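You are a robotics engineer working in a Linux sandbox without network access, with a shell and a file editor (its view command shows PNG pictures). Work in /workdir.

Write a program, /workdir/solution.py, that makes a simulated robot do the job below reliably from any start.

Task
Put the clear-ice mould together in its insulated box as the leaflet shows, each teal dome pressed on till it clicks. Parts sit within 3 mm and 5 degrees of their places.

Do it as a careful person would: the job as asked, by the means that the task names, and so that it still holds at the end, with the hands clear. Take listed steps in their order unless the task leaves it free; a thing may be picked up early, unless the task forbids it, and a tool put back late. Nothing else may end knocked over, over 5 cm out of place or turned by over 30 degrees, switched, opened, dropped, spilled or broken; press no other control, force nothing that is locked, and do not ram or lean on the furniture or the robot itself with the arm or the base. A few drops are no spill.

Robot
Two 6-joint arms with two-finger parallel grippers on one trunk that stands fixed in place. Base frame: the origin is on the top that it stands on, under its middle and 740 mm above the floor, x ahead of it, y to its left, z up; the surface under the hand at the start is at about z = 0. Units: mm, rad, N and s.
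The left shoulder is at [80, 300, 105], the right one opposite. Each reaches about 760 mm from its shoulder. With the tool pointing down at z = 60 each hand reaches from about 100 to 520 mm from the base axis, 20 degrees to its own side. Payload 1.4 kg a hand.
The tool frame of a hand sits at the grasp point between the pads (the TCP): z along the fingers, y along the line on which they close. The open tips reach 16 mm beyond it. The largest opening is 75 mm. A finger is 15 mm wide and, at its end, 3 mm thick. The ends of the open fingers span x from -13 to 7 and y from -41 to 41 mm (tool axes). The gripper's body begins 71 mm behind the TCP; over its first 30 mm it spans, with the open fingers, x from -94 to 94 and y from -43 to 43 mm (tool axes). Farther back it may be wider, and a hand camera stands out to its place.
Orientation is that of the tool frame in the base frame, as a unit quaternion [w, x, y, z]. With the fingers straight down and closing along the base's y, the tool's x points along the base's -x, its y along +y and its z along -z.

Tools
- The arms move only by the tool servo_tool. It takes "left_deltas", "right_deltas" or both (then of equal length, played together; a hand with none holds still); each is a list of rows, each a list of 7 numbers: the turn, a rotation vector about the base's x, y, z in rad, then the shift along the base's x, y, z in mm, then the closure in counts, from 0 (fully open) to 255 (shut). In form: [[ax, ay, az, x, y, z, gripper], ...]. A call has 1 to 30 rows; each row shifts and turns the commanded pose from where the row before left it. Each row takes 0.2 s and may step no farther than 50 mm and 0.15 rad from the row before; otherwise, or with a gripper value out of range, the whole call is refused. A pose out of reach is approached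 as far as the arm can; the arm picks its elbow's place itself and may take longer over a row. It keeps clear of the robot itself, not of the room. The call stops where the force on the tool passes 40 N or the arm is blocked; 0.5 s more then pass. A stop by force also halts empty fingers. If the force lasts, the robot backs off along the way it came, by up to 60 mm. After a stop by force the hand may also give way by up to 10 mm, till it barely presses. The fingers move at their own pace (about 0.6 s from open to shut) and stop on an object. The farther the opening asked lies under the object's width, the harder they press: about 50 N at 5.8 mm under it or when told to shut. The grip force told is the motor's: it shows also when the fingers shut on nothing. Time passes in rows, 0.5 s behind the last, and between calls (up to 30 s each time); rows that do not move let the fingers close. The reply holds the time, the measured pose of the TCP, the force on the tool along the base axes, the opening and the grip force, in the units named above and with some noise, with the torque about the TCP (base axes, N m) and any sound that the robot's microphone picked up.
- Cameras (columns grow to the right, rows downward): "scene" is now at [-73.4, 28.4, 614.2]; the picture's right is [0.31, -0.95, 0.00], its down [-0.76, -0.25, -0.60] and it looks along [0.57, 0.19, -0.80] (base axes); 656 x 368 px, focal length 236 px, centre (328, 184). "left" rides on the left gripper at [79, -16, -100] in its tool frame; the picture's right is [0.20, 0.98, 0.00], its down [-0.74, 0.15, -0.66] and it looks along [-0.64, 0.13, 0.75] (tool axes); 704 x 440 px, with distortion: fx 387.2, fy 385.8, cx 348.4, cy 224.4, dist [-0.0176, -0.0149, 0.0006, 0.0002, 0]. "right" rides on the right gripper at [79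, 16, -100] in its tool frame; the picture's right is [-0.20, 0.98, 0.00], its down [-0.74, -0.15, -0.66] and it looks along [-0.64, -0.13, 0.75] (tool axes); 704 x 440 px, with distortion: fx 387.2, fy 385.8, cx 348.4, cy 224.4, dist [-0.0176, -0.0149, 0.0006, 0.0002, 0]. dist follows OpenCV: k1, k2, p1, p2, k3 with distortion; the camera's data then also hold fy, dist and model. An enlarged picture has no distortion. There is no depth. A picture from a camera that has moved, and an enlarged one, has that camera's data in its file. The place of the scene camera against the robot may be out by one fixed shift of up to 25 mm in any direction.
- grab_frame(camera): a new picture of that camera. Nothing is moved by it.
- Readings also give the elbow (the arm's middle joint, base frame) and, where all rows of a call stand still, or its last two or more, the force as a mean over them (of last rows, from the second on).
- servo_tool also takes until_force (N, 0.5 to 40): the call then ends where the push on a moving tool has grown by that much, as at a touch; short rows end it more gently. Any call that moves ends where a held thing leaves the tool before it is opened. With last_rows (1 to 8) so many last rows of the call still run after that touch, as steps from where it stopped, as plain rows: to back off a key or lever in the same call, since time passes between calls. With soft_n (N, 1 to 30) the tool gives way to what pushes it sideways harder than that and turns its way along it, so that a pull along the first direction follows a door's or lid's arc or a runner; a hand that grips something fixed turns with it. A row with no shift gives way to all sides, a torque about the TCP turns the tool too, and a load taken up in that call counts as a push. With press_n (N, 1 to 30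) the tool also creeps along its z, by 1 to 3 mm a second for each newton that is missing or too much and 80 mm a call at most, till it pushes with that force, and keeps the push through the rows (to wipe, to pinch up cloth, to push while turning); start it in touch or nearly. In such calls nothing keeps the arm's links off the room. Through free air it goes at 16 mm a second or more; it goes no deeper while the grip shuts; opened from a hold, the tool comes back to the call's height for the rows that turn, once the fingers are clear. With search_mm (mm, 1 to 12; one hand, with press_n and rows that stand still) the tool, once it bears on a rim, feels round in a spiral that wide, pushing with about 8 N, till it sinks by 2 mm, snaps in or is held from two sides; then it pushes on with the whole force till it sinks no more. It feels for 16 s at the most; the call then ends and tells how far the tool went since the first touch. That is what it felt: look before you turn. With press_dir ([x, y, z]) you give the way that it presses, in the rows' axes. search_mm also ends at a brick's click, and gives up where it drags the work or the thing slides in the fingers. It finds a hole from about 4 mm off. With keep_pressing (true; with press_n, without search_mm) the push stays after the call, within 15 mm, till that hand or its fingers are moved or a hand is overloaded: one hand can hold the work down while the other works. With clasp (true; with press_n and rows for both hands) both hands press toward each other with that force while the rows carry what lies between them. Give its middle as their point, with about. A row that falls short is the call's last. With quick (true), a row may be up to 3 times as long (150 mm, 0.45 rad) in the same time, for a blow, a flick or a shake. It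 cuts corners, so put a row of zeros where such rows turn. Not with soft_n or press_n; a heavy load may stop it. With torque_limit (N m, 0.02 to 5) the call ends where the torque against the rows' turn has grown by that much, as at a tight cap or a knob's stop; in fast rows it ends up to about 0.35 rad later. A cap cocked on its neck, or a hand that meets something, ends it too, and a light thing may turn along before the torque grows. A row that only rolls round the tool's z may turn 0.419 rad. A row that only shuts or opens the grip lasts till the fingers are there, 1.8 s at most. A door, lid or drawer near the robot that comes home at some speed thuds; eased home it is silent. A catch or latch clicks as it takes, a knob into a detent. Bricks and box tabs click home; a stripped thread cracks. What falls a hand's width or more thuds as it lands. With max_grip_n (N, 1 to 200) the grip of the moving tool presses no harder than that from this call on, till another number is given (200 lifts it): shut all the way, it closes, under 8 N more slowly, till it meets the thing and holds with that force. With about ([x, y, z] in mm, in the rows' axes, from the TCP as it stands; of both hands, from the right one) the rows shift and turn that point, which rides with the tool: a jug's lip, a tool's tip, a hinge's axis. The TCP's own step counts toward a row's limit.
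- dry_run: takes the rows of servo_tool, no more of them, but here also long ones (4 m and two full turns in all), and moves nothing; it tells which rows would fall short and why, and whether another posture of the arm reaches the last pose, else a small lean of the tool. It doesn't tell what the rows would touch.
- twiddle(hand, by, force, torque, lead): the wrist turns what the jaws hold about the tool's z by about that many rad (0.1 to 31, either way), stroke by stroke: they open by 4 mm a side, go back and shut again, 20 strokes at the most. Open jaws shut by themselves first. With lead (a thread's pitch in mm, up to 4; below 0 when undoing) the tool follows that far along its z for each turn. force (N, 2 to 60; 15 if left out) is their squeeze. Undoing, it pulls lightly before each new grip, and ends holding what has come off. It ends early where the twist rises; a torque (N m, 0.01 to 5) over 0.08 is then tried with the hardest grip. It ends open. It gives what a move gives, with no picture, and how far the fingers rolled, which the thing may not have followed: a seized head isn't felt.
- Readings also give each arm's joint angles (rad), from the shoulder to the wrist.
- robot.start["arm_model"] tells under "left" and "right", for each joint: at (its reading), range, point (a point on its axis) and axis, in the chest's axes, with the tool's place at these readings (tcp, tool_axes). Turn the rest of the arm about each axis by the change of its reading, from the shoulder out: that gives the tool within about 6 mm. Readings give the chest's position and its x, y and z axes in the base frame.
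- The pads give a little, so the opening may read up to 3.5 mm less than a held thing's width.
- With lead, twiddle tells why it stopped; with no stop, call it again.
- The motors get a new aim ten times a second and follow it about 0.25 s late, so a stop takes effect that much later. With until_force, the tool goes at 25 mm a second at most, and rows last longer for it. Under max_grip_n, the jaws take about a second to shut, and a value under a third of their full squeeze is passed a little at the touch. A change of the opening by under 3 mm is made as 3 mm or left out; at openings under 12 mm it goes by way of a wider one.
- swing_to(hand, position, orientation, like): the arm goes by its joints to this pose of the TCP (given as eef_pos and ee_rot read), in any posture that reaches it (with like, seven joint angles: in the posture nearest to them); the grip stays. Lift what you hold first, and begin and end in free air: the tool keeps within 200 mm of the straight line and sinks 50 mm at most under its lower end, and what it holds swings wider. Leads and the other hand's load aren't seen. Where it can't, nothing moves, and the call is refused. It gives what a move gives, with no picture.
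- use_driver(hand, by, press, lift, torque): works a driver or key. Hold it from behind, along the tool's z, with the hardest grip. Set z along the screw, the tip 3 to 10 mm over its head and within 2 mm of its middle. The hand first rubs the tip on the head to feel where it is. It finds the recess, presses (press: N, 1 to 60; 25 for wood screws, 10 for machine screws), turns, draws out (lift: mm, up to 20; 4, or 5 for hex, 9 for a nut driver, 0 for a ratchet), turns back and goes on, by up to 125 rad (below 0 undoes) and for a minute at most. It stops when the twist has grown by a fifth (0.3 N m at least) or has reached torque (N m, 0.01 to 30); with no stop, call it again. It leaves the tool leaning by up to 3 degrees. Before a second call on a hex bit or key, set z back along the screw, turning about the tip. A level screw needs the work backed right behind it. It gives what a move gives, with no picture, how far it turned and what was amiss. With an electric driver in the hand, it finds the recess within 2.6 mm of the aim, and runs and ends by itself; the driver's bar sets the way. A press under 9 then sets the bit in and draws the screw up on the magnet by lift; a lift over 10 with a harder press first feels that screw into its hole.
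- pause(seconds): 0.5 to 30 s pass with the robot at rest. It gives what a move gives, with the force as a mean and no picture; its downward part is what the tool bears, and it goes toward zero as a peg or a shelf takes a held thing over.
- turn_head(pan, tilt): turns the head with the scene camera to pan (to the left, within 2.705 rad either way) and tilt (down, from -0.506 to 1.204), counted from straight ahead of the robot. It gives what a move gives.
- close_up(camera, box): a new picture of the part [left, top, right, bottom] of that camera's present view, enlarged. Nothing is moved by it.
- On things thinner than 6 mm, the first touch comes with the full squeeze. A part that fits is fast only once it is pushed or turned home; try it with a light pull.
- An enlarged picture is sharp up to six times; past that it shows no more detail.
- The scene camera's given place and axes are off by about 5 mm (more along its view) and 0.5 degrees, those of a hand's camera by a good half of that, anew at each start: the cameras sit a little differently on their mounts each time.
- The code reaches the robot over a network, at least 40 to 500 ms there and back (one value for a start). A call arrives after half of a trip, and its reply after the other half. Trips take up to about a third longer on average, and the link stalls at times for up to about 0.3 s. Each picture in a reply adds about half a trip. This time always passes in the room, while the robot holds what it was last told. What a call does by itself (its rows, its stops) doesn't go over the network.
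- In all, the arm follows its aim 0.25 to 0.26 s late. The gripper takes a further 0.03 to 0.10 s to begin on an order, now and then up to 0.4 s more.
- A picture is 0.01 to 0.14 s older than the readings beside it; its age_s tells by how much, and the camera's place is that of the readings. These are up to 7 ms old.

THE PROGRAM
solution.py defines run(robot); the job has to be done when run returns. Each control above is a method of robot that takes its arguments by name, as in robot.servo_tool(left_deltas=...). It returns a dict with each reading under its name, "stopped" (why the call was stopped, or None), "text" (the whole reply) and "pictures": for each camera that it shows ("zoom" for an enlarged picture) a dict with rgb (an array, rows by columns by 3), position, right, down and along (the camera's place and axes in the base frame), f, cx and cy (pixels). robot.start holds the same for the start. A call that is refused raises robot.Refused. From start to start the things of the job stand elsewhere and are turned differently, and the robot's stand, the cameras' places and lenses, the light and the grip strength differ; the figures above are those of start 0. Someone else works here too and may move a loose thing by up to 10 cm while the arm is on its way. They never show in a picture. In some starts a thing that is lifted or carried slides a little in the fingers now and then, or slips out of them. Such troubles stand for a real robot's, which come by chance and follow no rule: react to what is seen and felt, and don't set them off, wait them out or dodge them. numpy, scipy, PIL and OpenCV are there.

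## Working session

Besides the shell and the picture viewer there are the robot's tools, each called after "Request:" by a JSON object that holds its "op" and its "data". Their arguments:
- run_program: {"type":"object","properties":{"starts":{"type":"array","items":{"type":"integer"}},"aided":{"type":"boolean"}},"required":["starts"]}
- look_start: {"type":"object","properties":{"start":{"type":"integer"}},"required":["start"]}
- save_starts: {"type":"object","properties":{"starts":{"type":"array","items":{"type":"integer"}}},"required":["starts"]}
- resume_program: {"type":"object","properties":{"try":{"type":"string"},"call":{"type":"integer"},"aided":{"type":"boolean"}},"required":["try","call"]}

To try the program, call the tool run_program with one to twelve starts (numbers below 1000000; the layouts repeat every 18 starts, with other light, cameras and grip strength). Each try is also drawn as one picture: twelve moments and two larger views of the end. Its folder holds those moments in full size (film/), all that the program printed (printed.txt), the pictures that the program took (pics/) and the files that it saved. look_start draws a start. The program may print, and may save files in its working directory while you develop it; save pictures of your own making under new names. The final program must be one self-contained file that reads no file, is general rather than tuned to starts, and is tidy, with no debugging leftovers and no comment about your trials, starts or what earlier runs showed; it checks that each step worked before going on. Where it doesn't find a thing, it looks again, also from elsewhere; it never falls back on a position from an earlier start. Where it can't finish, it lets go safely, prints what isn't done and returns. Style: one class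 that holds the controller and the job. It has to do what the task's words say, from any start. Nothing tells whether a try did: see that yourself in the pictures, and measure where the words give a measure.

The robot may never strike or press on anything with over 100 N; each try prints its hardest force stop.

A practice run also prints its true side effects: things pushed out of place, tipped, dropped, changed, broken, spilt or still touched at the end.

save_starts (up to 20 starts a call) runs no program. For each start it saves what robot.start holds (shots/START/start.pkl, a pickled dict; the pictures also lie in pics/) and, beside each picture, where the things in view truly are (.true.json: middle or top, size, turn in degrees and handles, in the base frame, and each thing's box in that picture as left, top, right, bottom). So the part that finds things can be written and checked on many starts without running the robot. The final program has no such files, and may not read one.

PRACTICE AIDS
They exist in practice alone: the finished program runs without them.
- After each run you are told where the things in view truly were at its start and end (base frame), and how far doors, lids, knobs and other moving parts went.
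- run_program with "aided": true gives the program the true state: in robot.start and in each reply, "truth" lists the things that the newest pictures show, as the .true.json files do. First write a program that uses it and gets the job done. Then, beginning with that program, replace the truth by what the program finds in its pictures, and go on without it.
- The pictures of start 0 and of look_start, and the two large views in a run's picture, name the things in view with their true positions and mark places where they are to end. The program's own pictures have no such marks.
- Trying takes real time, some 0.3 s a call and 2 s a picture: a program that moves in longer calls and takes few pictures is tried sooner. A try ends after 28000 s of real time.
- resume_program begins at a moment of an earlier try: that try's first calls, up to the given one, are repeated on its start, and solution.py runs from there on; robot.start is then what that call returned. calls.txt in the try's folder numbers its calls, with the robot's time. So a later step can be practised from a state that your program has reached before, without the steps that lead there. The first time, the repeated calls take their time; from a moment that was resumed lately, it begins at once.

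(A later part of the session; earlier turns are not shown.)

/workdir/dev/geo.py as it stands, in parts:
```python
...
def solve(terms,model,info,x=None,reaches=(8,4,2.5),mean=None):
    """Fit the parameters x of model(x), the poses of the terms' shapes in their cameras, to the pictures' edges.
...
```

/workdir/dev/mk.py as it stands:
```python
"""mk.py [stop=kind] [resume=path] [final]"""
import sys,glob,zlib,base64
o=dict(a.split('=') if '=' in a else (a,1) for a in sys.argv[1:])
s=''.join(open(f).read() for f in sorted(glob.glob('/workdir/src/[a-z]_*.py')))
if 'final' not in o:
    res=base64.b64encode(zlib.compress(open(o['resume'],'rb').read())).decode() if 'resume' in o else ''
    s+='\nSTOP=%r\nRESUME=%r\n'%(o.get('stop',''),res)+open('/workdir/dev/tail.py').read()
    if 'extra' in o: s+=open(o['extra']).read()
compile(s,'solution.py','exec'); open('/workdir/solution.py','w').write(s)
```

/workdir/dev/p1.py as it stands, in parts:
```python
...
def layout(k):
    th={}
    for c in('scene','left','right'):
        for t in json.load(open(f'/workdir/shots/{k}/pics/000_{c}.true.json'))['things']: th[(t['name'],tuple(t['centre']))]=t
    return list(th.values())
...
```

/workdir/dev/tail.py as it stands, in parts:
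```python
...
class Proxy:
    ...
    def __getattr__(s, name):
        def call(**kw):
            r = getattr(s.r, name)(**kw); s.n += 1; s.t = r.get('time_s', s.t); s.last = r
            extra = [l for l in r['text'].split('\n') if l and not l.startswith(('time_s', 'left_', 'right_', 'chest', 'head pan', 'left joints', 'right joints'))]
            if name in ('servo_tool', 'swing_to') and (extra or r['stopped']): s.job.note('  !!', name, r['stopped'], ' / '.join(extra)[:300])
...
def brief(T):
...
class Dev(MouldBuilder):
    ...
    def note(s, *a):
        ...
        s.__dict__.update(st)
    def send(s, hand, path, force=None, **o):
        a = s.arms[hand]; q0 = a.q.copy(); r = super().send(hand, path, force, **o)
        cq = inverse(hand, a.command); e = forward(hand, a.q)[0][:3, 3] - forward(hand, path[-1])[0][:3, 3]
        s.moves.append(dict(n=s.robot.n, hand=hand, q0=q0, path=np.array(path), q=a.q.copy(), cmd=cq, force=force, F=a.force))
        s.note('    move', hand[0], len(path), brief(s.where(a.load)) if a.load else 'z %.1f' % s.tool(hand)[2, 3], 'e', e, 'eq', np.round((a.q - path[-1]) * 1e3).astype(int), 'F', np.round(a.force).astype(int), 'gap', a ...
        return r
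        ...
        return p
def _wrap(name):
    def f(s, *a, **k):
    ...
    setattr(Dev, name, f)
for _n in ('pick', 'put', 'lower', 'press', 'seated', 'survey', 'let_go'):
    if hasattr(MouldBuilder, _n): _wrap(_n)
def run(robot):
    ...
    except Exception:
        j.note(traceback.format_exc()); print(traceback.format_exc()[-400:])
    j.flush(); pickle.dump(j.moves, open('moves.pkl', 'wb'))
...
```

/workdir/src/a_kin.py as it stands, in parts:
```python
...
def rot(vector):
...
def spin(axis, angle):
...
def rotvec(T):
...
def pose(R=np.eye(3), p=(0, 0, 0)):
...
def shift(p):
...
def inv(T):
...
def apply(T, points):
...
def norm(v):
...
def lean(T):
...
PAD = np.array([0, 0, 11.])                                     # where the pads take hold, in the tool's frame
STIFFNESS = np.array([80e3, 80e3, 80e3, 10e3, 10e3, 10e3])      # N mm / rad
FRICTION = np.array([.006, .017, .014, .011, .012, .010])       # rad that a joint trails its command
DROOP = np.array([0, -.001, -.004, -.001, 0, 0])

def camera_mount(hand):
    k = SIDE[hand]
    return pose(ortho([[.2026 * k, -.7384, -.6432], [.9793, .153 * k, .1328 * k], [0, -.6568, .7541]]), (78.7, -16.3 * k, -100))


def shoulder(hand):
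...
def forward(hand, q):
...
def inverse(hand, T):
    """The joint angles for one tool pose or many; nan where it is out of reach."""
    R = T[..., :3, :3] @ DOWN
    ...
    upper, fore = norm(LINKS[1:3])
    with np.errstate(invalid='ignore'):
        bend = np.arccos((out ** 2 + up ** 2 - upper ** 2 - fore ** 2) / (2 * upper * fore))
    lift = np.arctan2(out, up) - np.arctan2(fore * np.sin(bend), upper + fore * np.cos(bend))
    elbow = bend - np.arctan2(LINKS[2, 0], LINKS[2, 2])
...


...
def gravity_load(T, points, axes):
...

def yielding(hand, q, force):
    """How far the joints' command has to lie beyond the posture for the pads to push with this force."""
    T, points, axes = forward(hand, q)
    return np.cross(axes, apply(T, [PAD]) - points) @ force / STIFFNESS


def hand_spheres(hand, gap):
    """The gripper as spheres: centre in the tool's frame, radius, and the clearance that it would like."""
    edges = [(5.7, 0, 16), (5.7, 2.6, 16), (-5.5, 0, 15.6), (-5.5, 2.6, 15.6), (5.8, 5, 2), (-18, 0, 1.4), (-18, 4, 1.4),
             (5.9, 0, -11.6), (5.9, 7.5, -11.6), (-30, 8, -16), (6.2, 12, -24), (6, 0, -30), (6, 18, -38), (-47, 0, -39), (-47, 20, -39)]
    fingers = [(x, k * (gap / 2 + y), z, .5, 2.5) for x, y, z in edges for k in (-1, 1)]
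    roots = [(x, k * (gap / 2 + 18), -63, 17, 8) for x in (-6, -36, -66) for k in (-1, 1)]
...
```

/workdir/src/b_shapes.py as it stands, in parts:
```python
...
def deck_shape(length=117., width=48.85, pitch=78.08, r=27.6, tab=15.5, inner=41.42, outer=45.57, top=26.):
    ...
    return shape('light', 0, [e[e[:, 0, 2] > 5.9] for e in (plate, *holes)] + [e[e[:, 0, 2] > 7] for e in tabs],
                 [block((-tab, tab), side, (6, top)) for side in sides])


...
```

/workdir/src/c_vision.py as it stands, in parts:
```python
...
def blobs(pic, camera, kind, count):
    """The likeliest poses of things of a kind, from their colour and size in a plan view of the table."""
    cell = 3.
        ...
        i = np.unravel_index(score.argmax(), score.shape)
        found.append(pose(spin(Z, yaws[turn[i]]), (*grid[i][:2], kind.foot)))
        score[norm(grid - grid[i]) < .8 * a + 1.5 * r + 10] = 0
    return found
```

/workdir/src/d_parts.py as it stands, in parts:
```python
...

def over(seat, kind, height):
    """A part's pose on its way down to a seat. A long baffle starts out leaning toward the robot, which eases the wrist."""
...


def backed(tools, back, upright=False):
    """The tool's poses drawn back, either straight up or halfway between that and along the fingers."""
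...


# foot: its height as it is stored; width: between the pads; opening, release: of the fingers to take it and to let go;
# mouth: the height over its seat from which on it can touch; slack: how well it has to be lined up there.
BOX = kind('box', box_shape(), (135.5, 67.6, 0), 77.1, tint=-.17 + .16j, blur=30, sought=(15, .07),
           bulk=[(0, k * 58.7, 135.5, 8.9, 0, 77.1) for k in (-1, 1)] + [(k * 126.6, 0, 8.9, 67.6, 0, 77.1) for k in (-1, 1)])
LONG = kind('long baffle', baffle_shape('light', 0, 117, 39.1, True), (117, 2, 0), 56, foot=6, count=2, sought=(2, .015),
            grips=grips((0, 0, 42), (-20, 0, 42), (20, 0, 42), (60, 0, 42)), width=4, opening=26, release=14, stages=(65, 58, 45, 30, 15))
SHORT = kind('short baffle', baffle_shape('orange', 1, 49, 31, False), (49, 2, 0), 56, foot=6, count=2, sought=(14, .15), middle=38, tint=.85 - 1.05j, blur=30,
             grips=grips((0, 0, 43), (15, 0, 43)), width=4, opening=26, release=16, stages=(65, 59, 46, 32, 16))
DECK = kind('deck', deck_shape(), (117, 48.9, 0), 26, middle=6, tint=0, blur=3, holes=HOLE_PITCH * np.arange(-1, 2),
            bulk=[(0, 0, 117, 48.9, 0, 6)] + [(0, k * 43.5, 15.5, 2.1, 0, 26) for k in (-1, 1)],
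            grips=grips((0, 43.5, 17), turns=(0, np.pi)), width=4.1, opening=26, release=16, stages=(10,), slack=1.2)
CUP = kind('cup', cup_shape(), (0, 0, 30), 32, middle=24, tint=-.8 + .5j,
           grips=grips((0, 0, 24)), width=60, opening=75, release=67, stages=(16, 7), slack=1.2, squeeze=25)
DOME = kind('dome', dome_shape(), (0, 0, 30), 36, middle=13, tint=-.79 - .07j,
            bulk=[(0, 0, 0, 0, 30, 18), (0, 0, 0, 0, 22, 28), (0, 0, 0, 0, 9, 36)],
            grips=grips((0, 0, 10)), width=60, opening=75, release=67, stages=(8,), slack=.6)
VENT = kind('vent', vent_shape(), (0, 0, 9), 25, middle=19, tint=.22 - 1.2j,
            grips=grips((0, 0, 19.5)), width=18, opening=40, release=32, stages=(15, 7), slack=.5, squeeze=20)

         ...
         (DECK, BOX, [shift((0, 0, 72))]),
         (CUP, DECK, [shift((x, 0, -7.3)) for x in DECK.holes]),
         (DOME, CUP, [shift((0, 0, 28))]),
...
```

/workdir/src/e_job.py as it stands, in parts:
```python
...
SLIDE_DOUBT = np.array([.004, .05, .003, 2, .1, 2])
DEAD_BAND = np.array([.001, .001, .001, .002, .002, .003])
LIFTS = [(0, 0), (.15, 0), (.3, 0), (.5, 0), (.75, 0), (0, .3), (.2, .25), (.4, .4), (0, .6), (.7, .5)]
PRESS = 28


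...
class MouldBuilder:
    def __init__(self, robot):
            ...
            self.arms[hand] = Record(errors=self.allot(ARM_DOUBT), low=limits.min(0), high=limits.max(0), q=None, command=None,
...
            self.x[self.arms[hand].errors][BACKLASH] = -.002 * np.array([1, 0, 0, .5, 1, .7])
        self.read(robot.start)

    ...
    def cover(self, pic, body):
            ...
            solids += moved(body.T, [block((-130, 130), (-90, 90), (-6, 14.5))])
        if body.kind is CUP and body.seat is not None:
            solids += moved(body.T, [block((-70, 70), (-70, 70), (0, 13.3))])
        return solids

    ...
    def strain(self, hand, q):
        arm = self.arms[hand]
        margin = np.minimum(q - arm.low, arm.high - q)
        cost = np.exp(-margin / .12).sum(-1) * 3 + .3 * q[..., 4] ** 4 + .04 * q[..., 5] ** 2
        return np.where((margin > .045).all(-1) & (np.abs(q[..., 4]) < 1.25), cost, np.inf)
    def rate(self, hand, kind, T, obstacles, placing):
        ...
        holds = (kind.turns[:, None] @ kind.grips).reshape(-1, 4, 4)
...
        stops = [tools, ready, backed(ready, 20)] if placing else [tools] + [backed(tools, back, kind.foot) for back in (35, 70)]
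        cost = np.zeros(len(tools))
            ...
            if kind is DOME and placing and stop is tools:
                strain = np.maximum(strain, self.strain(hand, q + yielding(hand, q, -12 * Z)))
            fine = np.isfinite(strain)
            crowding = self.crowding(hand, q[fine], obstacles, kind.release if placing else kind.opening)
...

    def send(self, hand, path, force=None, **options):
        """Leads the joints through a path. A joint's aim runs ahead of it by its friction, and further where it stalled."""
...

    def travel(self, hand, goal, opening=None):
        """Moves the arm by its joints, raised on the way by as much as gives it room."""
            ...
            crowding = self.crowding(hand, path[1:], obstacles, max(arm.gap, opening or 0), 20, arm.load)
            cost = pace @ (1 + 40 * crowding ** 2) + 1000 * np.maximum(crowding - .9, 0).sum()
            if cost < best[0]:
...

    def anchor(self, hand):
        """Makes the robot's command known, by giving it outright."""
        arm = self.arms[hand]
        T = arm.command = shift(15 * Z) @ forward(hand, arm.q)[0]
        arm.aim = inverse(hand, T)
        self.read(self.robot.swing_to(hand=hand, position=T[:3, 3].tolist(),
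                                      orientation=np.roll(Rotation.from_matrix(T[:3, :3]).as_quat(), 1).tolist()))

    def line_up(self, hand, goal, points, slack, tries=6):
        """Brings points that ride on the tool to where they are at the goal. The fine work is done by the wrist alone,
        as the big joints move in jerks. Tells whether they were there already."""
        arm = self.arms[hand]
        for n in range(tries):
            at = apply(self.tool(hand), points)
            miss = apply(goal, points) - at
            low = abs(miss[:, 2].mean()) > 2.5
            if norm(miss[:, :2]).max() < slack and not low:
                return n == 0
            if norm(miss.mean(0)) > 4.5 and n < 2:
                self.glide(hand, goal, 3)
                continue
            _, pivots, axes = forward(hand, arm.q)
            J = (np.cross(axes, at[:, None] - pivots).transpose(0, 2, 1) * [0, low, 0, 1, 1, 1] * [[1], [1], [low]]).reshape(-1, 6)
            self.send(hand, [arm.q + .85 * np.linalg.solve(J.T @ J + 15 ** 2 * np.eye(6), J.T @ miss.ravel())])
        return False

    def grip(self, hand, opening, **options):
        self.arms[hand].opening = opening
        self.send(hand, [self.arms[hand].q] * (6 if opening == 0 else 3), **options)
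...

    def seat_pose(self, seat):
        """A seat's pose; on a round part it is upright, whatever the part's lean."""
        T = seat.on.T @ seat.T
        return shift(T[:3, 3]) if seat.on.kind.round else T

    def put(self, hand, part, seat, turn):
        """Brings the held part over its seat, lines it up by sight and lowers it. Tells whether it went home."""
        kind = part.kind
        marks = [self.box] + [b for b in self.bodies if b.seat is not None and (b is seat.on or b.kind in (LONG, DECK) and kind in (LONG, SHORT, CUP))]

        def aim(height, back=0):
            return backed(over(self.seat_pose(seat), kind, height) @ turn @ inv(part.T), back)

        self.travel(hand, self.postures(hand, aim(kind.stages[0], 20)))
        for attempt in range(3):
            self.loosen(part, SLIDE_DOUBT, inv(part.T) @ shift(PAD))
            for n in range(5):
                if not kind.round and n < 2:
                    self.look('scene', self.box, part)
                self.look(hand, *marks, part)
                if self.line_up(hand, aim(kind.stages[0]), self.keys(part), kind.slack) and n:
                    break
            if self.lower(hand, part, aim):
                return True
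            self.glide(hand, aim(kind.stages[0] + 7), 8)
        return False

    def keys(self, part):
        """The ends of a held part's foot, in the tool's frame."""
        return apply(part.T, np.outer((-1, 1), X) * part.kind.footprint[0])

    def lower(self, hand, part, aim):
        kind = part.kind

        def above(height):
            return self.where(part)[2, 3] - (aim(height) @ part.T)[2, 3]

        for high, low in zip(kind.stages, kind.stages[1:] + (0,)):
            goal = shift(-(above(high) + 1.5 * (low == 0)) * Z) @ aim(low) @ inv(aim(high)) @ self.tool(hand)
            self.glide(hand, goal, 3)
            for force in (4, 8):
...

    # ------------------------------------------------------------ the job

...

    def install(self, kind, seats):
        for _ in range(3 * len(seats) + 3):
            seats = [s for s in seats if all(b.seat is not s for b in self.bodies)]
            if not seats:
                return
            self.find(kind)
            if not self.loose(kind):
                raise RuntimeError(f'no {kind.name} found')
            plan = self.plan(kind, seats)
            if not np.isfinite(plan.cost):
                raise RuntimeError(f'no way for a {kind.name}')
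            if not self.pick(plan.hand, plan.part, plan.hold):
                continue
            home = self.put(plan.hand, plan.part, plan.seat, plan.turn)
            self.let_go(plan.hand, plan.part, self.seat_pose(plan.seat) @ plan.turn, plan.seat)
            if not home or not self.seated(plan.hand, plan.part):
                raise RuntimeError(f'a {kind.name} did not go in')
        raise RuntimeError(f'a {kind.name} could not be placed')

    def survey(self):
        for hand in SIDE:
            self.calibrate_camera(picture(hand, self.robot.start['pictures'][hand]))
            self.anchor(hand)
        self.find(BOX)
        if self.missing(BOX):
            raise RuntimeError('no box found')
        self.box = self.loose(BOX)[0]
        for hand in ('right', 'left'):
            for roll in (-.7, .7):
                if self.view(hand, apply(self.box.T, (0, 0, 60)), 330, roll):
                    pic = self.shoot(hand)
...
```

```bash
cd /workdir
cat > dev/ed.py <<'E'
A,B,C,D,J,T=['/workdir/'+f for f in('src/a_kin.py','src/b_shapes.py','src/c_vision.py','src/d_parts.py','src/e_job.py','dev/tail.py')]
def sub(f,a,b,n=1):
    s=open(f).read(); assert s.count(a)>=1,(f,a); open(f,'w').write(s.replace(a,b) if n==0 else s.replace(a,b,n))
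def cut(f,a,b,new):
    s=open(f).read(); i=s.index(a); j=s.index(b,i) if b else len(s); open(f,'w').write(s[:i]+new+s[j:])
E
cd dev; python3 - <<'E'
from ed import *
cut(A,"FRICTION = ","\n\ndef camera_mount",'''FRICTION = np.array([5.5, 6, 14, 12, 11, 9]) / 1000             # rad that a joint trails its command,
LOAD_FRICTION = np.array([0, 1.7, 0, 0, 0, 0]) / 1000           # and more for each N m that it bears
DROOP = np.array([0, -3, -3, 0, 0, 0]) / 1000
''')
sub(A,"""    with np.errstate(invalid='ignore'):
        bend = np.arccos((out ** 2 + up ** 2 - upper ** 2 - fore ** 2) / (2 * upper * fore))
""","""    bend = np.arccos(np.clip((out ** 2 + up ** 2 - upper ** 2 - fore ** 2) / (2 * upper * fore), -1, 1))
""")
sub(A,"; nan where it is out of reach.","; the elbow is straight where it is out of reach.")
sub(A,"def yielding(",'''def wrist_reach(hand, q):
    return ((forward(hand, q)[1][..., 4, :] - shoulder(hand)) * (spin(Z, q[..., 0]) @ X)).sum(-1)


def raised(hand, q, height):
    """The posture with the tool raised by the shoulder joint alone."""
    return q - np.multiply.outer(height / norm(forward(hand, q)[0][..., :2, 3] - forward(hand, q)[1][..., 1, :2]), np.eye(6)[1])


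def yielding(''')
sub(A,"""    return np.cross(axes, apply(T, [PAD]) - points) @ force / STIFFNESS
""","""    return np.cross(axes, apply(T, [PAD]) - points) @ force / STIFFNESS


def hardest_press(hand, q):
    \"\"\"The downward force from which on the command would lie so far off that the arm counts as blocked.\"\"\"
    give = forward(hand, q + yielding(hand, q, -20 * Z))[0][..., :3, 3] - forward(hand, q)[0][..., :3, 3]
    return 20 * 138 / norm(give)
""")
sub(B,"[block((-tab, tab), side, (6, top)) for side in sides])","[block((-tab, tab), side, (6, top)) for side in sides] + [block((-length, length), (-width, width), (0, 6))])")
cut(D,"def over(","def backed(",'''def baffle_at(height, slant=0):
    return pose(spin(X, -np.radians(slant)), height * Z)


def deck_at(aside, height, slanted):
    """The deck with the lower edge of one corner at this height, and pushed toward that corner by so much."""
    corner = np.array([117, 48.85, 0])
    return shift(corner + (aside, aside, height)) @ pose(rot(np.radians((-4, 1.5, 0)) * slanted)) @ shift(-corner)


''')
cut(D,"# foot: its height","BOX = kind",'''# foot: its height as it is stored; width: between the pads; opening, release: of the fingers to take it and to let go;
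# route: its poses on the way in, against the seat, each with the height from which it is lined up and sunk there.
''')
sub(D,"release=14, stages=(65, 58, 45, 30, 15)","release=14,\n            route=[(baffle_at(52, 4.5), 14), (baffle_at(26, 1.5), 0), (baffle_at(0), 0)]")
sub(D,"release=16, stages=(65, 59, 46, 32, 16)","release=16,\n             route=[(baffle_at(53), 13), (baffle_at(22), 11), (baffle_at(0), 0)]")
sub(D,"stages=(10,), slack=1.2","slack=.8,\n            route=[(deck_at(-2, 1, 1), 11), (deck_at(6, 1, 1), 0), (deck_at(5, 0, 0), 0)]")
sub(D,"grips((0, 0, 24)), width=60, opening=75, release=67, stages=(16, 7), ","grips((0, 0, 25.5)), width=60, opening=75, release=67, route=[(shift(2.5 * Z), 14)], ")
sub(D,"grips((0, 0, 10))","grips((0, 0, 11))")
sub(D,"stages=(8,), ","route=[(shift(2 * Z), 11)], "); sub(D,"stages=(15, 7), ","route=[(shift(0 * Z), 17)], ")
sub(D,"(x, 0, -7.3)","(x, 0, -13)")
sub(J,"(0, 13.3))","(0, 19))")
sub(J,"""        if body.kind is CUP and body.seat is not None:
            solids += moved(body.T, [block((-70, 70), (-70, 70), (0, 19))])
""","")
sub(J,"DEAD_BAND = np.array([.001, .001, .001, .002, .002, .003])","DEAD_BAND = np.array([.0018, .0015, .002, .0018, .002, .0025])")
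sub(J,"PRESS = 28\n","PRESS = 32\n")
sub(J,"aim=None, opening=75, gap=75, load=None, parked=False)\n","aim=None, opening=75, gap=75, load=None, parked=False, anchored=False)\n            self.arms[hand].low[2] = -1.22\n")
sub(J,"margin = np.minimum(q - arm.low, arm.high - q)","margin = np.minimum(q - arm.low - np.eye(6)[2] * .2, arm.high - q)")
sub(J,"""        tools, ready = T @ holds, over(T, kind, kind.stages[0]) @ holds
""","""        tools = T @ kind.route[-1][0] @ holds if placing and kind is CUP else T @ holds
        ready = shift(kind.route[0][1] * Z) @ T @ kind.route[0][0] @ holds
""")
sub(J,"""                strain = np.maximum(strain, self.strain(hand, q + yielding(hand, q, -12 * Z)))
""","""                strain = np.maximum(strain, self.strain(hand, q + yielding(hand, q, -12 * Z))) + np.maximum(PRESS - hardest_press(hand, q), 0) / 4
""")
cut(J,"    def send(","    def travel(",'''    def send(self, hand, path, force=0 * Z, **options):
        """Leads the joints through a path. A moving joint's aim runs ahead of it by its friction, and further if it
        has stalled; the others are relieved. With a force, the aims lie beyond by as much as the joints yield to it."""
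        arm, rows = self.arms[hand], []
        last, lead, aim = arm.q, arm.aim - arm.q - DROOP, arm.q + DROOP
        for q in [*path, path[-1]]:
            way = np.sign(q - last) * (np.abs(q - last) > DEAD_BAND)
            friction = FRICTION + LOAD_FRICTION * np.abs(gravity_load(*forward(hand, q)))
            lead = np.where(way, way * (friction + .8 * np.clip(lead * way - friction, 0, .8 * friction)), lead)
            aim, last = np.where(way, q + DROOP + lead, aim), np.where(way, q, last)
            T = forward(hand, np.clip(aim + yielding(hand, q, force), arm.low + .012, arm.high - .012))[0]
            row = np.r_[rotvec(T @ inv(arm.command)), T[:3, 3] - arm.command[:3, 3]]
            n = int(max(norm(row[:3]) / .145, norm(row[3:]) / 48)) + 1
            rows += [[*map(float, row / n), int(round(255 * (1 - arm.opening / 75)))]] * n
            arm.command, arm.aim, arm.parked = T, aim, False
        for i in range(0, len(rows), 30):
            reply = self.robot.servo_tool(**{hand + '_deltas': rows[i:i + 30]}, **options)
            self.read(reply)
            if reply['stopped'] or 'out of reach' in reply['text']:
                arm.command, arm.aim, arm.anchored = forward(hand, arm.q)[0], arm.q, False
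                break
        if arm.load and arm.gap < max(arm.load.kind.width - 6, 1.5):
            raise InterruptedError(f'the {arm.load.kind.name} has slipped out')
        return reply

    def glide(self, hand, goal, step=15., **options):
        """Moves the tool along a straight line."""
        start = self.tool(hand)
        turn, way = rotvec(goal @ inv(start)), goal[:3, 3] - start[:3, 3]
        n = int(max(norm(way) / step, norm(turn) / step * 200)) + 1
        s = np.arange(1, n + 1)[:, None] / n
        return self.send(hand, self.postures(hand, pose(rot(s * turn) @ start[:3, :3], start[:3, 3] + s * way)), **options)

''')
sub(J,"""        arm = self.arms[hand]
        s = np.linspace(0, 1, 61)""","""        arm = self.arms[hand]
        self.anchor(hand)
        s = np.linspace(0, 1, 61)""")
sub(J,"1000 * np.maximum(crowding - .9, 0).sum()","1000 * np.maximum(crowding - .9, 0).sum() + 10 * np.maximum(110 - wrist_reach(hand, path), 0).sum()")
cut(J,"    def anchor(","    def line_up(",'''    def anchor(self, hand):
        """Makes the robot's command known, by giving it outright."""
        arm = self.arms[hand]
        if not arm.anchored:
            arm.aim, arm.anchored = raised(hand, arm.q, 15), True
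            T = arm.command = forward(hand, arm.aim)[0]
            self.read(self.robot.swing_to(hand=hand, position=T[:3, 3].tolist(),
                                          orientation=np.roll(Rotation.from_matrix(T[:3, :3]).as_quat(), 1).tolist()))

''')
cut(J,"    def line_up(","    def grip(",'''    def line_up(self, hand, goal, points, slack, tries=6):
        """Brings points that ride on the tool to where they are at the goal. The fine work is done by the wrist, and by
        the shoulder for the height, as the big joints move in jerks. Tells whether the points were there already."""
        arm = self.arms[hand]
        for n in range(tries):
            at = apply(self.tool(hand), points)
            miss = apply(goal, points) - at
            rise = miss[:, 2].mean() * (abs(miss[:, 2].mean()) > 2.2)
            if norm(miss[:, :2]).max() < slack and not rise:
                return n == 0
            if norm(miss[:, :2].mean(0)) > 4.5 and n < 2:
                self.glide(hand, goal, 4)
                continue
            _, pivots, axes = forward(hand, arm.q)
            J = np.cross(axes[3:], at[:, None] - pivots[3:])[..., :2].transpose(0, 2, 1).reshape(-1, 3)
            wrist = np.linalg.solve(J.T @ J + 15 ** 2 * np.eye(3), J.T @ miss[:, :2].ravel())
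            self.send(hand, [raised(hand, arm.q, .8 * rise) + np.r_[0, 0, 0, .9 * wrist]])
        return False

''')
cut(J,"    def seat_pose(","    # ------------------------------------------------------------ the job",'''    def seat_pose(self, seat):
        """A seat's pose. Round parts stand upright in theirs."""
        T = seat.on.T @ seat.T
        return T if seat.on is self.box else pose(self.box.T[:3, :3], T[:3, 3])

    def marks(self, seat):
        """What a seat is sighted by: the box and the parts that carry the seat."""
        if seat.on is self.box:
            return [self.box] + [b for b in self.bodies if b.kind is LONG and b.seat]
        return self.marks(seat.on.seat)[:1] + self.marks(seat.on.seat)[1:] * (seat.on.kind is not DECK) + [seat.on]

    def put(self, hand, part, seat, turn):
        """Brings the held part over its seat, lines it up by sight and lowers it. Tells whether it went home."""
        kind, (gate, drop) = part.kind, part.kind.route[0]

        def aim(T, height=0):
            return self.tool_model(hand, raised(hand, self.postures(hand, self.seat_pose(seat) @ T @ turn @ inv(part.T)), height))

        self.travel(hand, self.postures(hand, backed(aim(gate, drop), 20)))
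        for attempt in range(3):
            self.loosen(part, SLIDE_DOUBT, inv(part.T) @ shift(PAD))
            for n in range(4):
                if not kind.round and n < 2:
                    self.look('scene', self.box, part)
                self.look(hand, *self.marks(seat), part)
                if self.line_up(hand, aim(gate, drop), self.keys(part), kind.slack) and n:
                    break
            if self.lower(hand, part, aim) and (kind is not DOME or self.press(hand)):
                return True
            self.glide(hand, aim(gate, drop + 8), 8)
            self.anchor(hand)
        return False

    def keys(self, part):
        """The ends of a held part's foot, in the tool's frame."""
        return apply(part.T, np.outer((-1, 1), X) * part.kind.footprint[0])

    def lower(self, hand, part, aim):
        """Follows a part's route. It is sunk by the shoulder joint alone, which moves it straight down."""
        arm = self.arms[hand]
        for n, (T, drop) in enumerate(part.kind.route):
            if n:
                self.glide(hand, aim(T, drop), 3)
            if n and drop:
                self.line_up(hand, aim(T, drop), self.keys(part), part.kind.slack, 4)
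            for force in (0, 0, 0, 4, 8, None):
                above = self.where(part)[2, 3] - (aim(T) @ part.T)[2, 3]
                if above < (3.5 if force else 1.5) or force is None:
                    break
                self.send(hand, raised(hand, arm.q, -np.linspace(0, above + 1, int(above / 3) + 2)[1:]), -force * Z)
            if above > 4:
                return False
        return True

    def press(self, hand):
        """Presses a dome on till it is heard to snap."""
        arm, snapped = self.arms[hand], False
        start, most = arm.q, min(PRESS, hardest_press(hand, arm.q))
        for force in np.linspace(6, most, 8):
            reply = self.send(hand, [raised(hand, start, -2)], -force * Z)
            snapped = 'snap' in reply['text'] or 'click' in reply['text']
            if snapped or reply['stopped']:
                break
        self.send(hand, [arm.q], -4 * Z)
        return snapped

    def let_go(self, hand):
        arm = self.arms[hand]
        part, arm.load = arm.load, None
        T, part.hand = self.where(part), None
        self.grip(hand, part.kind.release)
        self.reset(part, T, np.r_[.03, .03, .01, 2, 2, 2.5])
        start = self.tool(hand)
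        self.glide(hand, backed(start, 24, part.kind.foot), 8)
        self.glide(hand, backed(start, 70, part.kind.foot))

    def seated(self, hand, part, seat, turn):
        """Tells by sight whether a part sits in its seat."""
        part.seat = seat
        seen = [self.look(camera, *self.marks(seat), part)[-1] for camera in (hand, 'scene')]
        if not any(seen):
            self.park(hand)
            seen.append(self.look('scene', *self.marks(seat), part)[-1])
        off = inv(self.seat_pose(seat) @ turn) @ part.T
        ends = apply(off, self.keys(Record(T=np.eye(4), kind=part.kind)))
        fits = any(seen) and norm(off[:3, 3]) < 2.3 and lean(off) < np.radians(1.2 if part.kind is DECK else 4)
        if not fits:
            part.seat = None
        return fits

''')
sub(J,"        ends = apply(off, self.keys(Record(T=np.eye(4), kind=part.kind)))\n","")
cut(J,"    def install(","    def survey(",'''    def install(self, kind, seats):
        for _ in range(3 * len(seats) + 3):
            seats = [s for s in seats if not any(b.seat and b.seat.on is s.on and np.allclose(b.seat.T, s.T) for b in self.bodies)]
            if not seats:
                return
            self.find(kind)
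            if not self.loose(kind):
                raise RuntimeError(f'no {kind.name} found')
            plan = self.plan(kind, seats)
            if not np.isfinite(plan.cost):
                raise RuntimeError(f'no way for a {kind.name}')
            try:
                if self.pick(plan.hand, plan.part, plan.hold):
                    home = self.put(plan.hand, plan.part, plan.seat, plan.turn)
                    self.let_go(plan.hand)
                    if not self.seated(plan.hand, plan.part, plan.seat, plan.turn) and not home:
                        raise RuntimeError(f'a {kind.name} did not go in')
            except InterruptedError:
                plan.part.T = plan.part.hand = self.arms[plan.hand].load = None
        raise RuntimeError(f'a {kind.name} could not be placed')

''')
sub(J,"        self.box = self.loose(BOX)[0]\n","        self.box = self.loose(BOX)[0]\n        if self.box.T[:2, 1] @ self.box.T[:2, 3] > 0:\n            self.reset(self.box, self.box.T @ BOX.turns[1], on_table(*BOX.sought))\n")
sub(J,"            self.anchor(hand)\n        self.find(BOX)","        self.find(BOX)")
sub(T,"def send(s, hand, path, force=None, **o)","def send(s, hand, path, force=0 * Z, **o)")
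sub(T,"cmd=cq, force=force,","cmd=cq, force=force if force.any() else None,")
sub(T,"'' if force is None else","'' if not force.any() else")
sub(T,"'left joints', 'right joints'","'stops so far', 'left joints', 'right joints'")
sub(T,"def _wrap(name):",'''    def seated(s, hand, part, seat, turn):
        r = super().seated(hand, part, seat, turn); s.note('SEATED', r, brief(inv(s.seat_pose(seat) @ turn) @ part.T) if part.T is not None else '')
        return r
def _wrap(name):''')
sub(T,"'press', 'seated', ","'press', ")
sub(T,"; print(traceback.format_exc()[-400:])","; print(traceback.format_exc()[-200:])")
E
cat p1.py
```

```text
from lib import *
N={'long baffle':LONG,'short baffle':SHORT,'mould deck':DECK,'lower ball mould':CUP,'upper ball mould':DOME,'overflow vent':VENT}
def layout(k):
    th={}
    for c in('scene','left','right'):
        for t in json.load(open(f'/workdir/shots/{k}/pics/000_{c}.true.json'))['things']: th[(t['name'],tuple(t['centre']))]=t
    return list(th.values())
def setup(k):
    s=pickle.load(open(f'/workdir/shots/{k}/start.pkl','rb')); j=MouldBuilder(Record(start=s)); box=(400,400)
    for t in layout(k):
        if t['name']=='button plate': box=np.add(t['centre'][:2],(20,415))
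        if t['name'] in N: kd=N[t['name']]; j.add_body(kd,pose(spin(Z,0 if kd.round else np.radians(t['yaw'])),(*t['centre'][:2],kd.foot)),np.ones(6))
    if k==12: box=(410,400)
    j.box=j.add_body(BOX,pose(spin(Z,-np.pi/2),(*box,0)),np.ones(6))
    for h in SIDE: j.arms[h].q=np.array([SIDE[h]*1.05,-.35,.25,-.25,0,0])
    return j
if __name__=='__main__':
  for k in map(int,sys.argv[1:]):
    j=setup(k); out=[]; t0=time.time()
    if k==0: print(j.tool('left'))
    for kd,carrier,places in STEPS:
        seats=[Record(on=b,T=T) for b in j.bodies if b.kind is carrier for T in places]; o=[]
        while seats:
            p=j.plan(kd,seats); seats=[s for s in seats if s is not p.seat]
            o.append('%s%+d%s:%.1f'%(p.hand[0],np.degrees(TILTS[p.grip%len(TILTS)]).round(),'abcd'[p.grip//len(TILTS)],p.cost) if np.isfinite(p.cost) else 'X(%d,%d>%d)'%(*p.part.T[:2,3],j.seat_pose(p.seat)[1,3]))
            p.part.seat=p.seat; p.part.T=j.seat_pose(p.seat)
        out.append(' '.join(o))
    print(k,j.box.T[:2,3].astype(int),' | '.join(out),round(time.time()-t0))
```

```bash
cd /workdir/dev; python3 - <<'E'
from ed import *
sub(J,"        if self.box.T[:2, 1] @ self.box.T[:2, 3] > 0:\n            self.reset(self.box, self.box.T @ BOX.turns[1], on_table(*BOX.sought))\n","")
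sub(C,"""        found.append(pose(spin(Z, yaws[turn[i]]), (*grid[i][:2], kind.foot)))
""","""        R = spin(Z, yaws[turn[i]])
        found.append(pose(R @ spin(Z, np.pi * (R[:, 1] @ grid[i] > 0)), (*grid[i][:2], kind.foot)))
""")
sub(C,"in a plan view of the table.","in a plan view. Their y points toward the robot.")
sub(J,"raised(hand, start, -2)","raised(hand, start, -8)")
sub(J,"if b.kind is LONG and b.seat]","if b.kind is LONG and b.seat and b.seat is not seat]")
sub('p1.py',"pose(spin(Z,-np.pi/2),(*box,0))","pose(spin(Z,np.pi/2),(*box,0))")
E
(python3 p1.py 0 1 2 3 4 5 6 7 8 > /tmp/a.txt 2>&1 & python3 p1.py 9 10 11 12 13 14 15 16 17 > /tmp/b.txt 2>&1; wait); cat /tmp/a.txt /tmp/b.txt | cut -c1-230 | grep -v '^ *\['
```

```text
0 [460  50] l+33b:1.6 l+21a:0.9 | l+33a:0.6 l+30a:0.4 | l+21b:0.9 | r+21a:1.9 l+24a:2.1 l+15a:1.5 | r+27a:2.3 r+30a:4.1 l+42a:3.8 | r+30a:0.5 l+33a:1.0 l+27a:0.6 12
1 [460   0] l+36b:2.2 l+24a:1.0 | l+27a:0.8 l+39a:1.3 | r+24a:0.9 | r+24a:2.0 r+15a:1.6 l+30a:2.3 | r+24a:2.5 r+33a:4.8 r+18a:1.7 | r+33a:0.8 l+30a:0.8 r+27a:0.5 12
2 [460 100] l+30b:1.6 l+18a:0.9 | l+30a:0.4 l+24a:0.5 | l+15b:0.8 | r+27a:2.0 r+33a:2.8 l+27a:2.4 | r+30a:3.4 l+24a:1.9 l+15a:1.6 | r+33a:0.8 l+39a:1.7 l+24a:0.5 12
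3 [460 150] l+30a:1.8 l+15a:0.9 | l+27a:0.3 l+24a:0.3 | l+15b:0.9 | r+33a:2.7 l+27a:2.0 l+15a:1.5 | l+21a:1.8 l+36a:2.8 l+12a:1.5 | r+39a:1.4 l+24a:0.5 l+24a:0.5 12
4 [460 150] l+30a:1.8 l+21a:1.0 | l+30a:0.8 l+27a:0.3 | l+12b:0.9 | r+30a:2.5 r+42a:3.7 l+30a:2.2 | r+42a:5.8 l+24a:1.9 l+15a:1.5 | l+27a:0.6 l+24a:0.6 l+21a:0.7 12
5 [460   0] l+36b:2.2 l+24a:1.0 | l+27a:0.8 l+39a:1.3 | l+24b:0.9 | r+24a:2.0 r+18a:1.9 r+33a:2.4 | r+24a:2.4 r+33a:4.7 r+18a:1.7 | l+33a:0.7 l+27a:0.5 r+27a:0.5 11
6 [460   0] l+36b:2.2 l+24a:1.0 | l+27a:0.8 l+39a:1.3 | r+18a:2.4 | r+24a:1.9 r-18a:3.4 r+33a:2.4 | r+24a:2.5 l+18a:1.7 r+18a:1.7 | r+30a:0.8 l+27a:0.5 r+27a:0.5 12
7 [410 150] l+18a:1.0 l+9a:0.9 | X(196,359>110) l+24a:0.3 | l+6b:0.8 | r+27a:2.1 l+15a:1.8 l+12a:1.4 | r+24a:2.8 l+27a:1.9 l+18a:1.6 | r+33a:1.1 l+30a:0.7 l+30a:0.8 14
8 [460 100] l+30b:1.6 l+18a:0.9 | l+27a:0.6 l+27a:0.4 | l+18b:0.9 | r+27a:2.1 l+30a:2.5 l+15a:1.6 | r+30a:3.7 l+21a:1.8 l+42a:3.5 | r+33a:0.8 l+30a:1.0 l+24a:0.4 12
9 [410 150] l+18a:1.0 l+12a:0.9 | l+24a:0.3 l+21a:0.3 | l+9b:0.7 | r+24a:2.0 l+27a:2.1 l+12a:1.5 | r+24a:2.8 l+30a:2.1 l+9a:1.5 | l+36a:1.6 l+24a:0.4 l-30a:1.5 13
10 [460 100] l+30b:1.6 l+18a:0.9 | l+30a:0.4 l+27a:0.3 | l+15b:0.9 | r+24a:2.0 r+33a:2.7 l+24a:1.9 | r+33a:3.7 l+21a:1.8 l+30a:2.2 | r+33a:0.7 l+27a:0.5 l+24a:0.4 12
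11 [460  50] l+33b:1.7 l+21a:0.9 | l+33a:0.6 l+27a:0.4 | l+21b:0.9 | r+21a:1.9 l+21a:1.8 l+15a:1.5 | r+21a:1.8 r+30a:4.1 l+39a:3.2 | l+39a:1.7 l+30a:0.8 l+24a:0.5 12
12 [410 400] l+27a:1.4 l+24a:1.2 | l+27a:0.6 l+24a:0.3 | l+6a:0.8 | l+30a:2.4 l+9a:1.3 l+6a:1.3 | l+12a:1.5 l+9a:1.4 l-6a:1.8 | l+24a:0.7 l+21a:0.4 l+21a:0.4 13
13 [460 100] l+30b:1.6 l+18a:0.9 | l+30a:0.4 l+27a:0.3 | l+15b:0.8 | r+24a:2.0 l+33a:2.7 l+12a:1.4 | r+24a:3.0 r+36a:5.5 l+18a:1.7 | r+33a:0.8 l+30a:0.8 l+24a:0.6 12
14 [460  50] l+33b:1.7 l+21a:0.9 | l+33a:0.6 l+30a:0.4 | l+18b:1.2 | r+21a:1.8 r+30a:2.2 l+21a:1.8 | r+21a:1.9 r+30a:3.9 l+33a:2.5 | r+30a:0.5 l+27a:0.5 l+24a:0.4 12
15 [460 100] l+30b:1.6 l+18a:0.9 | l+30a:0.5 l+27a:0.3 | l+15b:0.8 | r+27a:2.1 r+33a:2.7 l+24a:2.2 | r+24a:3.0 r+39a:5.9 l+39a:3.1 | r+33a:0.8 l+27a:0.5 l+24a:0.4 12
16 [460 100] l+30b:1.6 l+18a:0.9 | l+30a:0.4 l+27a:0.4 | l+15b:0.8 | r+24a:2.1 r+36a:2.9 l+15a:1.6 | r+24a:3.0 l+36a:2.8 l+27a:2.0 | r+33a:0.8 l+30a:0.9 l+24a:0.4 12
17 [460 150] l+30a:1.8 l+15a:0.9 | l+27a:0.3 l+24a:0.3 | l+6b:1.1 | r+33a:2.9 l+21a:2.0 l+15a:1.5 | r+30a:4.4 l+30a:2.1 l+36a:2.8 | l+30a:0.6 l+24a:0.5 l+24a:0.4 12
```

```bash
cd /workdir; python3 dev/mk.py; cat > dev/sum.sh <<'E'
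#!/bin/bash
# compact per-part summary of a run
for d in /workdir/runs/$1*; do echo "== $(basename $d)"; python3 - $d <<'P'
import sys,re
out=[];cur=''
for l in open(sys.argv[1]+'/log.txt'):
    m=re.match(r'\[(\d+) (\d+)\] +(.*)',l)
    if not m:
        if 'Error' in l: cur+=' '+l.strip()
        continue
    n,t,s=m.groups()
    if s.startswith('PLAN'):
        out.append(cur); g=re.match(r'PLAN (.*) (left|right) tilt (\S+)',s); cur='%s %s %s%s:'%(n,g[1][:5].strip(),g[2][0],g[3])
    elif s.startswith('PICK F'): cur+=' nopick'
    elif s.startswith('LOWER F'): cur+=' LOWER-F@'+n
    elif s.startswith('PRESS F'): cur+=' PRESS-F@'+n
    elif s.startswith('SEATED'): cur+=' '+s[7:].replace('True ','').replace('-0.0','0').replace('0.0','0')
    elif s.startswith('!!'): snd=re.search(r'heard: ([^/]*)',s); cur+=' !'+(snd[1].strip() if snd else '')+(s[14:75] if not s.startswith('!! servo_tool None heard') else ''); want=bool(snd)
    elif s.startswith('move') and 'push' in s and cur.endswith('snap'): cur+='@'+s.split('push ')[1]
    elif s.startswith('NOTE'): cur+=' '+s[5:]
out.append(cur+' end@%s %ss'%(n,t)); print('\n'.join(out[1:]))
P
done
E
chmod +x dev/sum.sh
```

```text
(no output)
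```

Request:
{"op": "run_program", "data": {"starts": [0,9,3,12]}}

```text
start 0: the program ran to its end; ended at 868 s after 668 calls; force stops 0; side effects: none; picture: runs/011_start0/film.png
truly, at the start (base frame, mm): long baffle middle [446.0, 334.0, 34.0], turned 172.0 degrees; short baffle middle [371.0, 272.0, 34.0], turned 172.0 degrees; long baffle middle [441.0, 298.0, 34.0], turned 172.0 degrees; short baffle middle [502.0, 254.0, 34.0], turned 172.0 degrees; mould deck middle [304.0, 56.0, 13.0], turned -89.0 degrees; lower ball mould middle [337.0, -136.0, 16.0], turned 0.0 degrees; overflow vent middle [145.0, -160.0, 13.0], turned 54.0 degrees; lower ball mould middle [173.0, 48.0, 16.0], turned -159.0 degrees; overflow vent middle [185.0, -234.0, 13.0], turned 180.0 degrees; lower ball mould middle [445.0, -143.0, 16.0], turned 111.0 degrees; overflow vent middle [472.0, -284.0, 13.0], turned -4.0 degrees; upper ball mould middle [538.0, -138.0, 18.0], turned 170.0 degrees; upper ball mould middle [400.0, -240.0, 18.0], turned 100.0 degrees; upper ball mould middle [611.0, -265.0, 18.0], turned -143.0 degrees; baffle holder middle [441.0, 298.0, 10.0], turned -98.0 degrees; button plate middle [440.0, -365.0, 17.0], turned 0.0 degrees
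truly, at the end (base frame, mm): mould deck middle [460.0, 51.0, 85.0], turned -90.0 degrees; overflow vent middle [124.0, -220.0, 9.0], turned -19.0 degrees; lower ball mould middle [460.0, 129.0, 75.0], turned -107.0 degrees; overflow vent middle [460.0, -28.0, 125.0], turned -127.0 degrees; lower ball mould middle [460.0, -28.0, 75.0], turned 168.0 degrees; overflow vent middle [460.0, 129.0, 125.0], turned 50.0 degrees; upper ball mould middle [460.0, -28.0, 105.0], turned -159.0 degrees; upper ball mould middle [460.0, 52.0, 105.0], turned 129.0 degrees; upper ball mould middle [460.0, 129.0, 105.0], turned -89.0 degrees; valve spring middle [266.0, -493.0, 16.0], turned 90.0 degrees; valve spring middle [266.0, -449.0, 16.0], turned 90.0 degrees; valve spring middle [266.0, -537.0, 16.0], turned 90.0 degrees; bowl seal middle [260.0, 535.0, 4.0], turned 90.0 degrees; valve holder middle [290.0, -515.0, 6.0], turned -90.0 degrees; valve spool middle [314.0, -493.0, 22.0], turned 90.0 degrees; valve spool middle [314.0, -449.0, 22.0], turned 90.0 degrees
Not finished: no vent found
calls 668 robot s 867.9 real s 1429

start 9: the program ran to its end; ended at 857 s after 581 calls; force stops 0; side effects: none; picture: runs/011_start9/film.png
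truly, at the start (base frame, mm): long baffle middle [362.0, 442.0, 34.0], turned -160.0 degrees; short baffle middle [325.0, 351.0, 34.0], turned -160.0 degrees; long baffle middle [374.0, 408.0, 34.0], turned -160.0 degrees; short baffle middle [449.0, 397.0, 34.0], turned -160.0 degrees; mould deck middle [250.0, 150.0, 13.0], turned -90.0 degrees; lower ball mould middle [288.0, -33.0, 16.0], turned 84.0 degrees; overflow vent middle [40.0, -86.0, 13.0], turned 108.0 degrees; lower ball mould middle [417.0, -46.0, 16.0], turned -173.0 degrees; overflow vent middle [142.0, -224.0, 13.0], turned 57.0 degrees; lower ball mould middle [355.0, -140.0, 16.0], turned 159.0 degrees; overflow vent middle [238.0, -148.0, 13.0], turned 5.0 degrees; upper ball mould middle [145.0, 195.0, 18.0], turned 93.0 degrees; upper ball mould middle [250.0, -238.0, 18.0], turned -4.0 degrees; upper ball mould middle [549.0, -153.0, 18.0], turned 114.0 degrees; button plate middle [390.0, -265.0, 17.0], turned 0.0 degrees; plate rest middle [390.0, -265.0, 7.0], turned 0.0 degrees
truly, at the end (base frame, mm): long baffle middle [379.0, 149.0, 44.0], turned 90.0 degrees; mould deck middle [410.0, 151.0, 85.0], turned -90.0 degrees; lower ball mould middle [410.0, 229.0, 75.0], turned 150.0 degrees; overflow vent middle [40.0, -86.0, 13.0], turned 108.0 degrees; lower ball mould middle [409.0, 150.0, 75.0], turned -155.0 degrees; overflow vent middle [142.0, -224.0, 13.0], turned 57.0 degrees; lower ball mould middle [409.0, 72.0, 75.0], turned 163.0 degrees; overflow vent middle [238.0, -148.0, 13.0], turned 5.0 degrees; upper ball mould middle [410.0, 229.0, 105.0], turned 91.0 degrees; upper ball mould middle [409.0, 150.0, 105.0], turned -34.0 degrees; upper ball mould middle [409.0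, 72.0, 105.0], turned 133.0 degrees; valve spring middle [216.0, -481.0, 16.0], turned 90.0 degrees; valve spring middle [216.0, -437.0, 16.0], turned 90.0 degrees; valve spring middle [216.0, -525.0, 16.0], turned 90.0 degrees; valve spring middle [216.0, -393.0, 16.0], turned 90.0 degrees; valve spool middle [264.0, -481.0, 22.0], turned 90.0 degrees
Not finished: a vent could not be placed
calls 581 robot s 857.1 real s 1215

start 3: the program ran to its end; ended at 403 s after 249 calls; force stops 0; side effects: none; picture: runs/011_start3/film.png
truly, at the start (base frame, mm): long baffle middle [397.0, 434.0, 34.0], turned -170.0 degrees; short baffle middle [345.0, 352.0, 34.0], turned -170.0 degrees; long baffle middle [404.0, 399.0, 34.0], turned -170.0 degrees; short baffle middle [475.0, 375.0, 34.0], turned -170.0 degrees; mould deck middle [307.0, 134.0, 13.0], turned -96.0 degrees; lower ball mould middle [319.0, -168.0, 16.0], turned -12.0 degrees; overflow vent middle [136.0, -90.0, 13.0], turned 10.0 degrees; lower ball mould middle [311.0, -74.0, 16.0], turned -1.0 degrees; overflow vent middle [205.0, 174.0, 13.0], turned 28.0 degrees; lower ball mould middle [526.0, -38.0, 16.0], turned 90.0 degrees; overflow vent middle [598.0, -163.0, 13.0], turned -30.0 degrees; upper ball mould middle [166.0, -11.0, 18.0], turned -77.0 degrees; upper ball mould middle [424.0, -181.0, 18.0], turned 95.0 degrees; upper ball mould middle [415.0, -61.0, 18.0], turned -160.0 degrees; button plate middle [440.0, -265.0, 17.0], turned 0.0 degrees; plate rest middle [440.0, -265.0, 7.0], turned 0.0 degrees
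truly, at the end (base frame, mm): long baffle middle [429.0, 150.0, 44.0], turned 90.0 degrees; short baffle middle [459.0, 110.0, 44.0], turned 180.0 degrees; long baffle middle [490.0, 149.0, 44.0], turned 90.0 degrees; mould deck middle [459.0, 151.0, 85.0], turned -90.0 degrees; lower ball mould middle [459.0, 150.0, 75.0], turned 40.0 degrees; overflow vent middle [136.0, -90.0, 13.0], turned 10.0 degrees; lower ball mould middle [311.0, -74.0, 16.0], turned -1.0 degrees; overflow vent middle [205.0, 174.0, 13.0], turned 28.0 degrees; lower ball mould middle [459.0, 72.0, 75.0], turned 98.0 degrees; overflow vent middle [598.0, -163.0, 13.0], turned -30.0 degrees; upper ball mould middle [166.0, -11.0, 18.0], turned -77.0 degrees; upper ball mould middle [424.0, -181.0, 18.0], turned 95.0 degrees; upper ball mould middle [415.0, -61.0, 18.0], turned -160.0 degrees; valve spring middle [266.0, -481.0, 16.0], turned 90.0 degrees; valve spring middle [266.0, -525.0, 16.0], turned 90.0 degrees; valve spring middle [266.0, -437.0, 16.0], turned 90.0 degrees
Not finished: no way for a cup
calls 249 robot s 402.4 real s 604

start 12: the program ran to its end; ended at 153 s after 105 calls; force stops 0; side effects: none; picture: runs/011_start12/film.png
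truly, at the start (base frame, mm): long baffle middle [366.0, 675.0, 34.0], turned -170.0 degrees; short baffle middle [314.0, 593.0, 34.0], turned -170.0 degrees; long baffle middle [372.0, 640.0, 34.0], turned -170.0 degrees; short baffle middle [444.0, 616.0, 34.0], turned -170.0 degrees; mould deck middle [303.0, 387.0, 13.0], turned 94.0 degrees; lower ball mould middle [354.0, 152.0, 16.0], turned -60.0 degrees; overflow vent middle [165.0, 40.0, 13.0], turned -164.0 degrees; lower ball mould middle [144.0, 458.0, 16.0], turned 133.0 degrees; overflow vent middle [349.0, 224.0, 13.0], turned 57.0 degrees; lower ball mould middle [505.0, 178.0, 16.0], turned 84.0 degrees; overflow vent middle [411.0, 60.0, 13.0], turned 30.0 degrees; upper ball mould middle [304.0, 18.0, 18.0], turned -67.0 degrees; upper ball mould middle [137.0, 212.0, 18.0], turned -153.0 degrees; upper ball mould middle [472.0, 96.0, 18.0], turned -174.0 degrees; soda gun middle [440.0, -255.0, 55.0], turned -90.0 degrees; valve spool middle [314.0, -275.0, 22.0], turned 90.0 degrees
truly, at the end (base frame, mm): long baffle middle [366.0, 675.0, 34.0], turned -170.0 degrees; short baffle middle [314.0, 593.0, 34.0], turned -170.0 degrees; long baffle middle [372.0, 640.0, 34.0], turned -170.0 degrees; short baffle middle [444.0, 616.0, 34.0], turned -170.0 degrees; mould deck middle [303.0, 387.0, 13.0], turned 94.0 degrees; lower ball mould middle [354.0, 152.0, 16.0], turned -60.0 degrees; overflow vent middle [165.0, 40.0, 13.0], turned -164.0 degrees; lower ball mould middle [144.0, 458.0, 16.0], turned 133.0 degrees; overflow vent middle [349.0, 224.0, 13.0], turned 57.0 degrees; lower ball mould middle [505.0, 178.0, 16.0], turned 84.0 degrees; overflow vent middle [411.0, 60.0,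 13.0], turned 30.0 degrees; upper ball mould middle [304.0, 18.0, 18.0], turned -67.0 degrees; upper ball mould middle [137.0, 212.0, 18.0], turned -153.0 degrees; upper ball mould middle [472.0, 96.0, 18.0], turned -174.0 degrees; valve spring middle [266.0, -275.0, 16.0], turned 90.0 degrees; valve spool middle [314.0, -275.0, 22.0], turned 90.0 degrees
Not finished: no way for a long baffle
calls 105 robot s 151.6 real s 181
```

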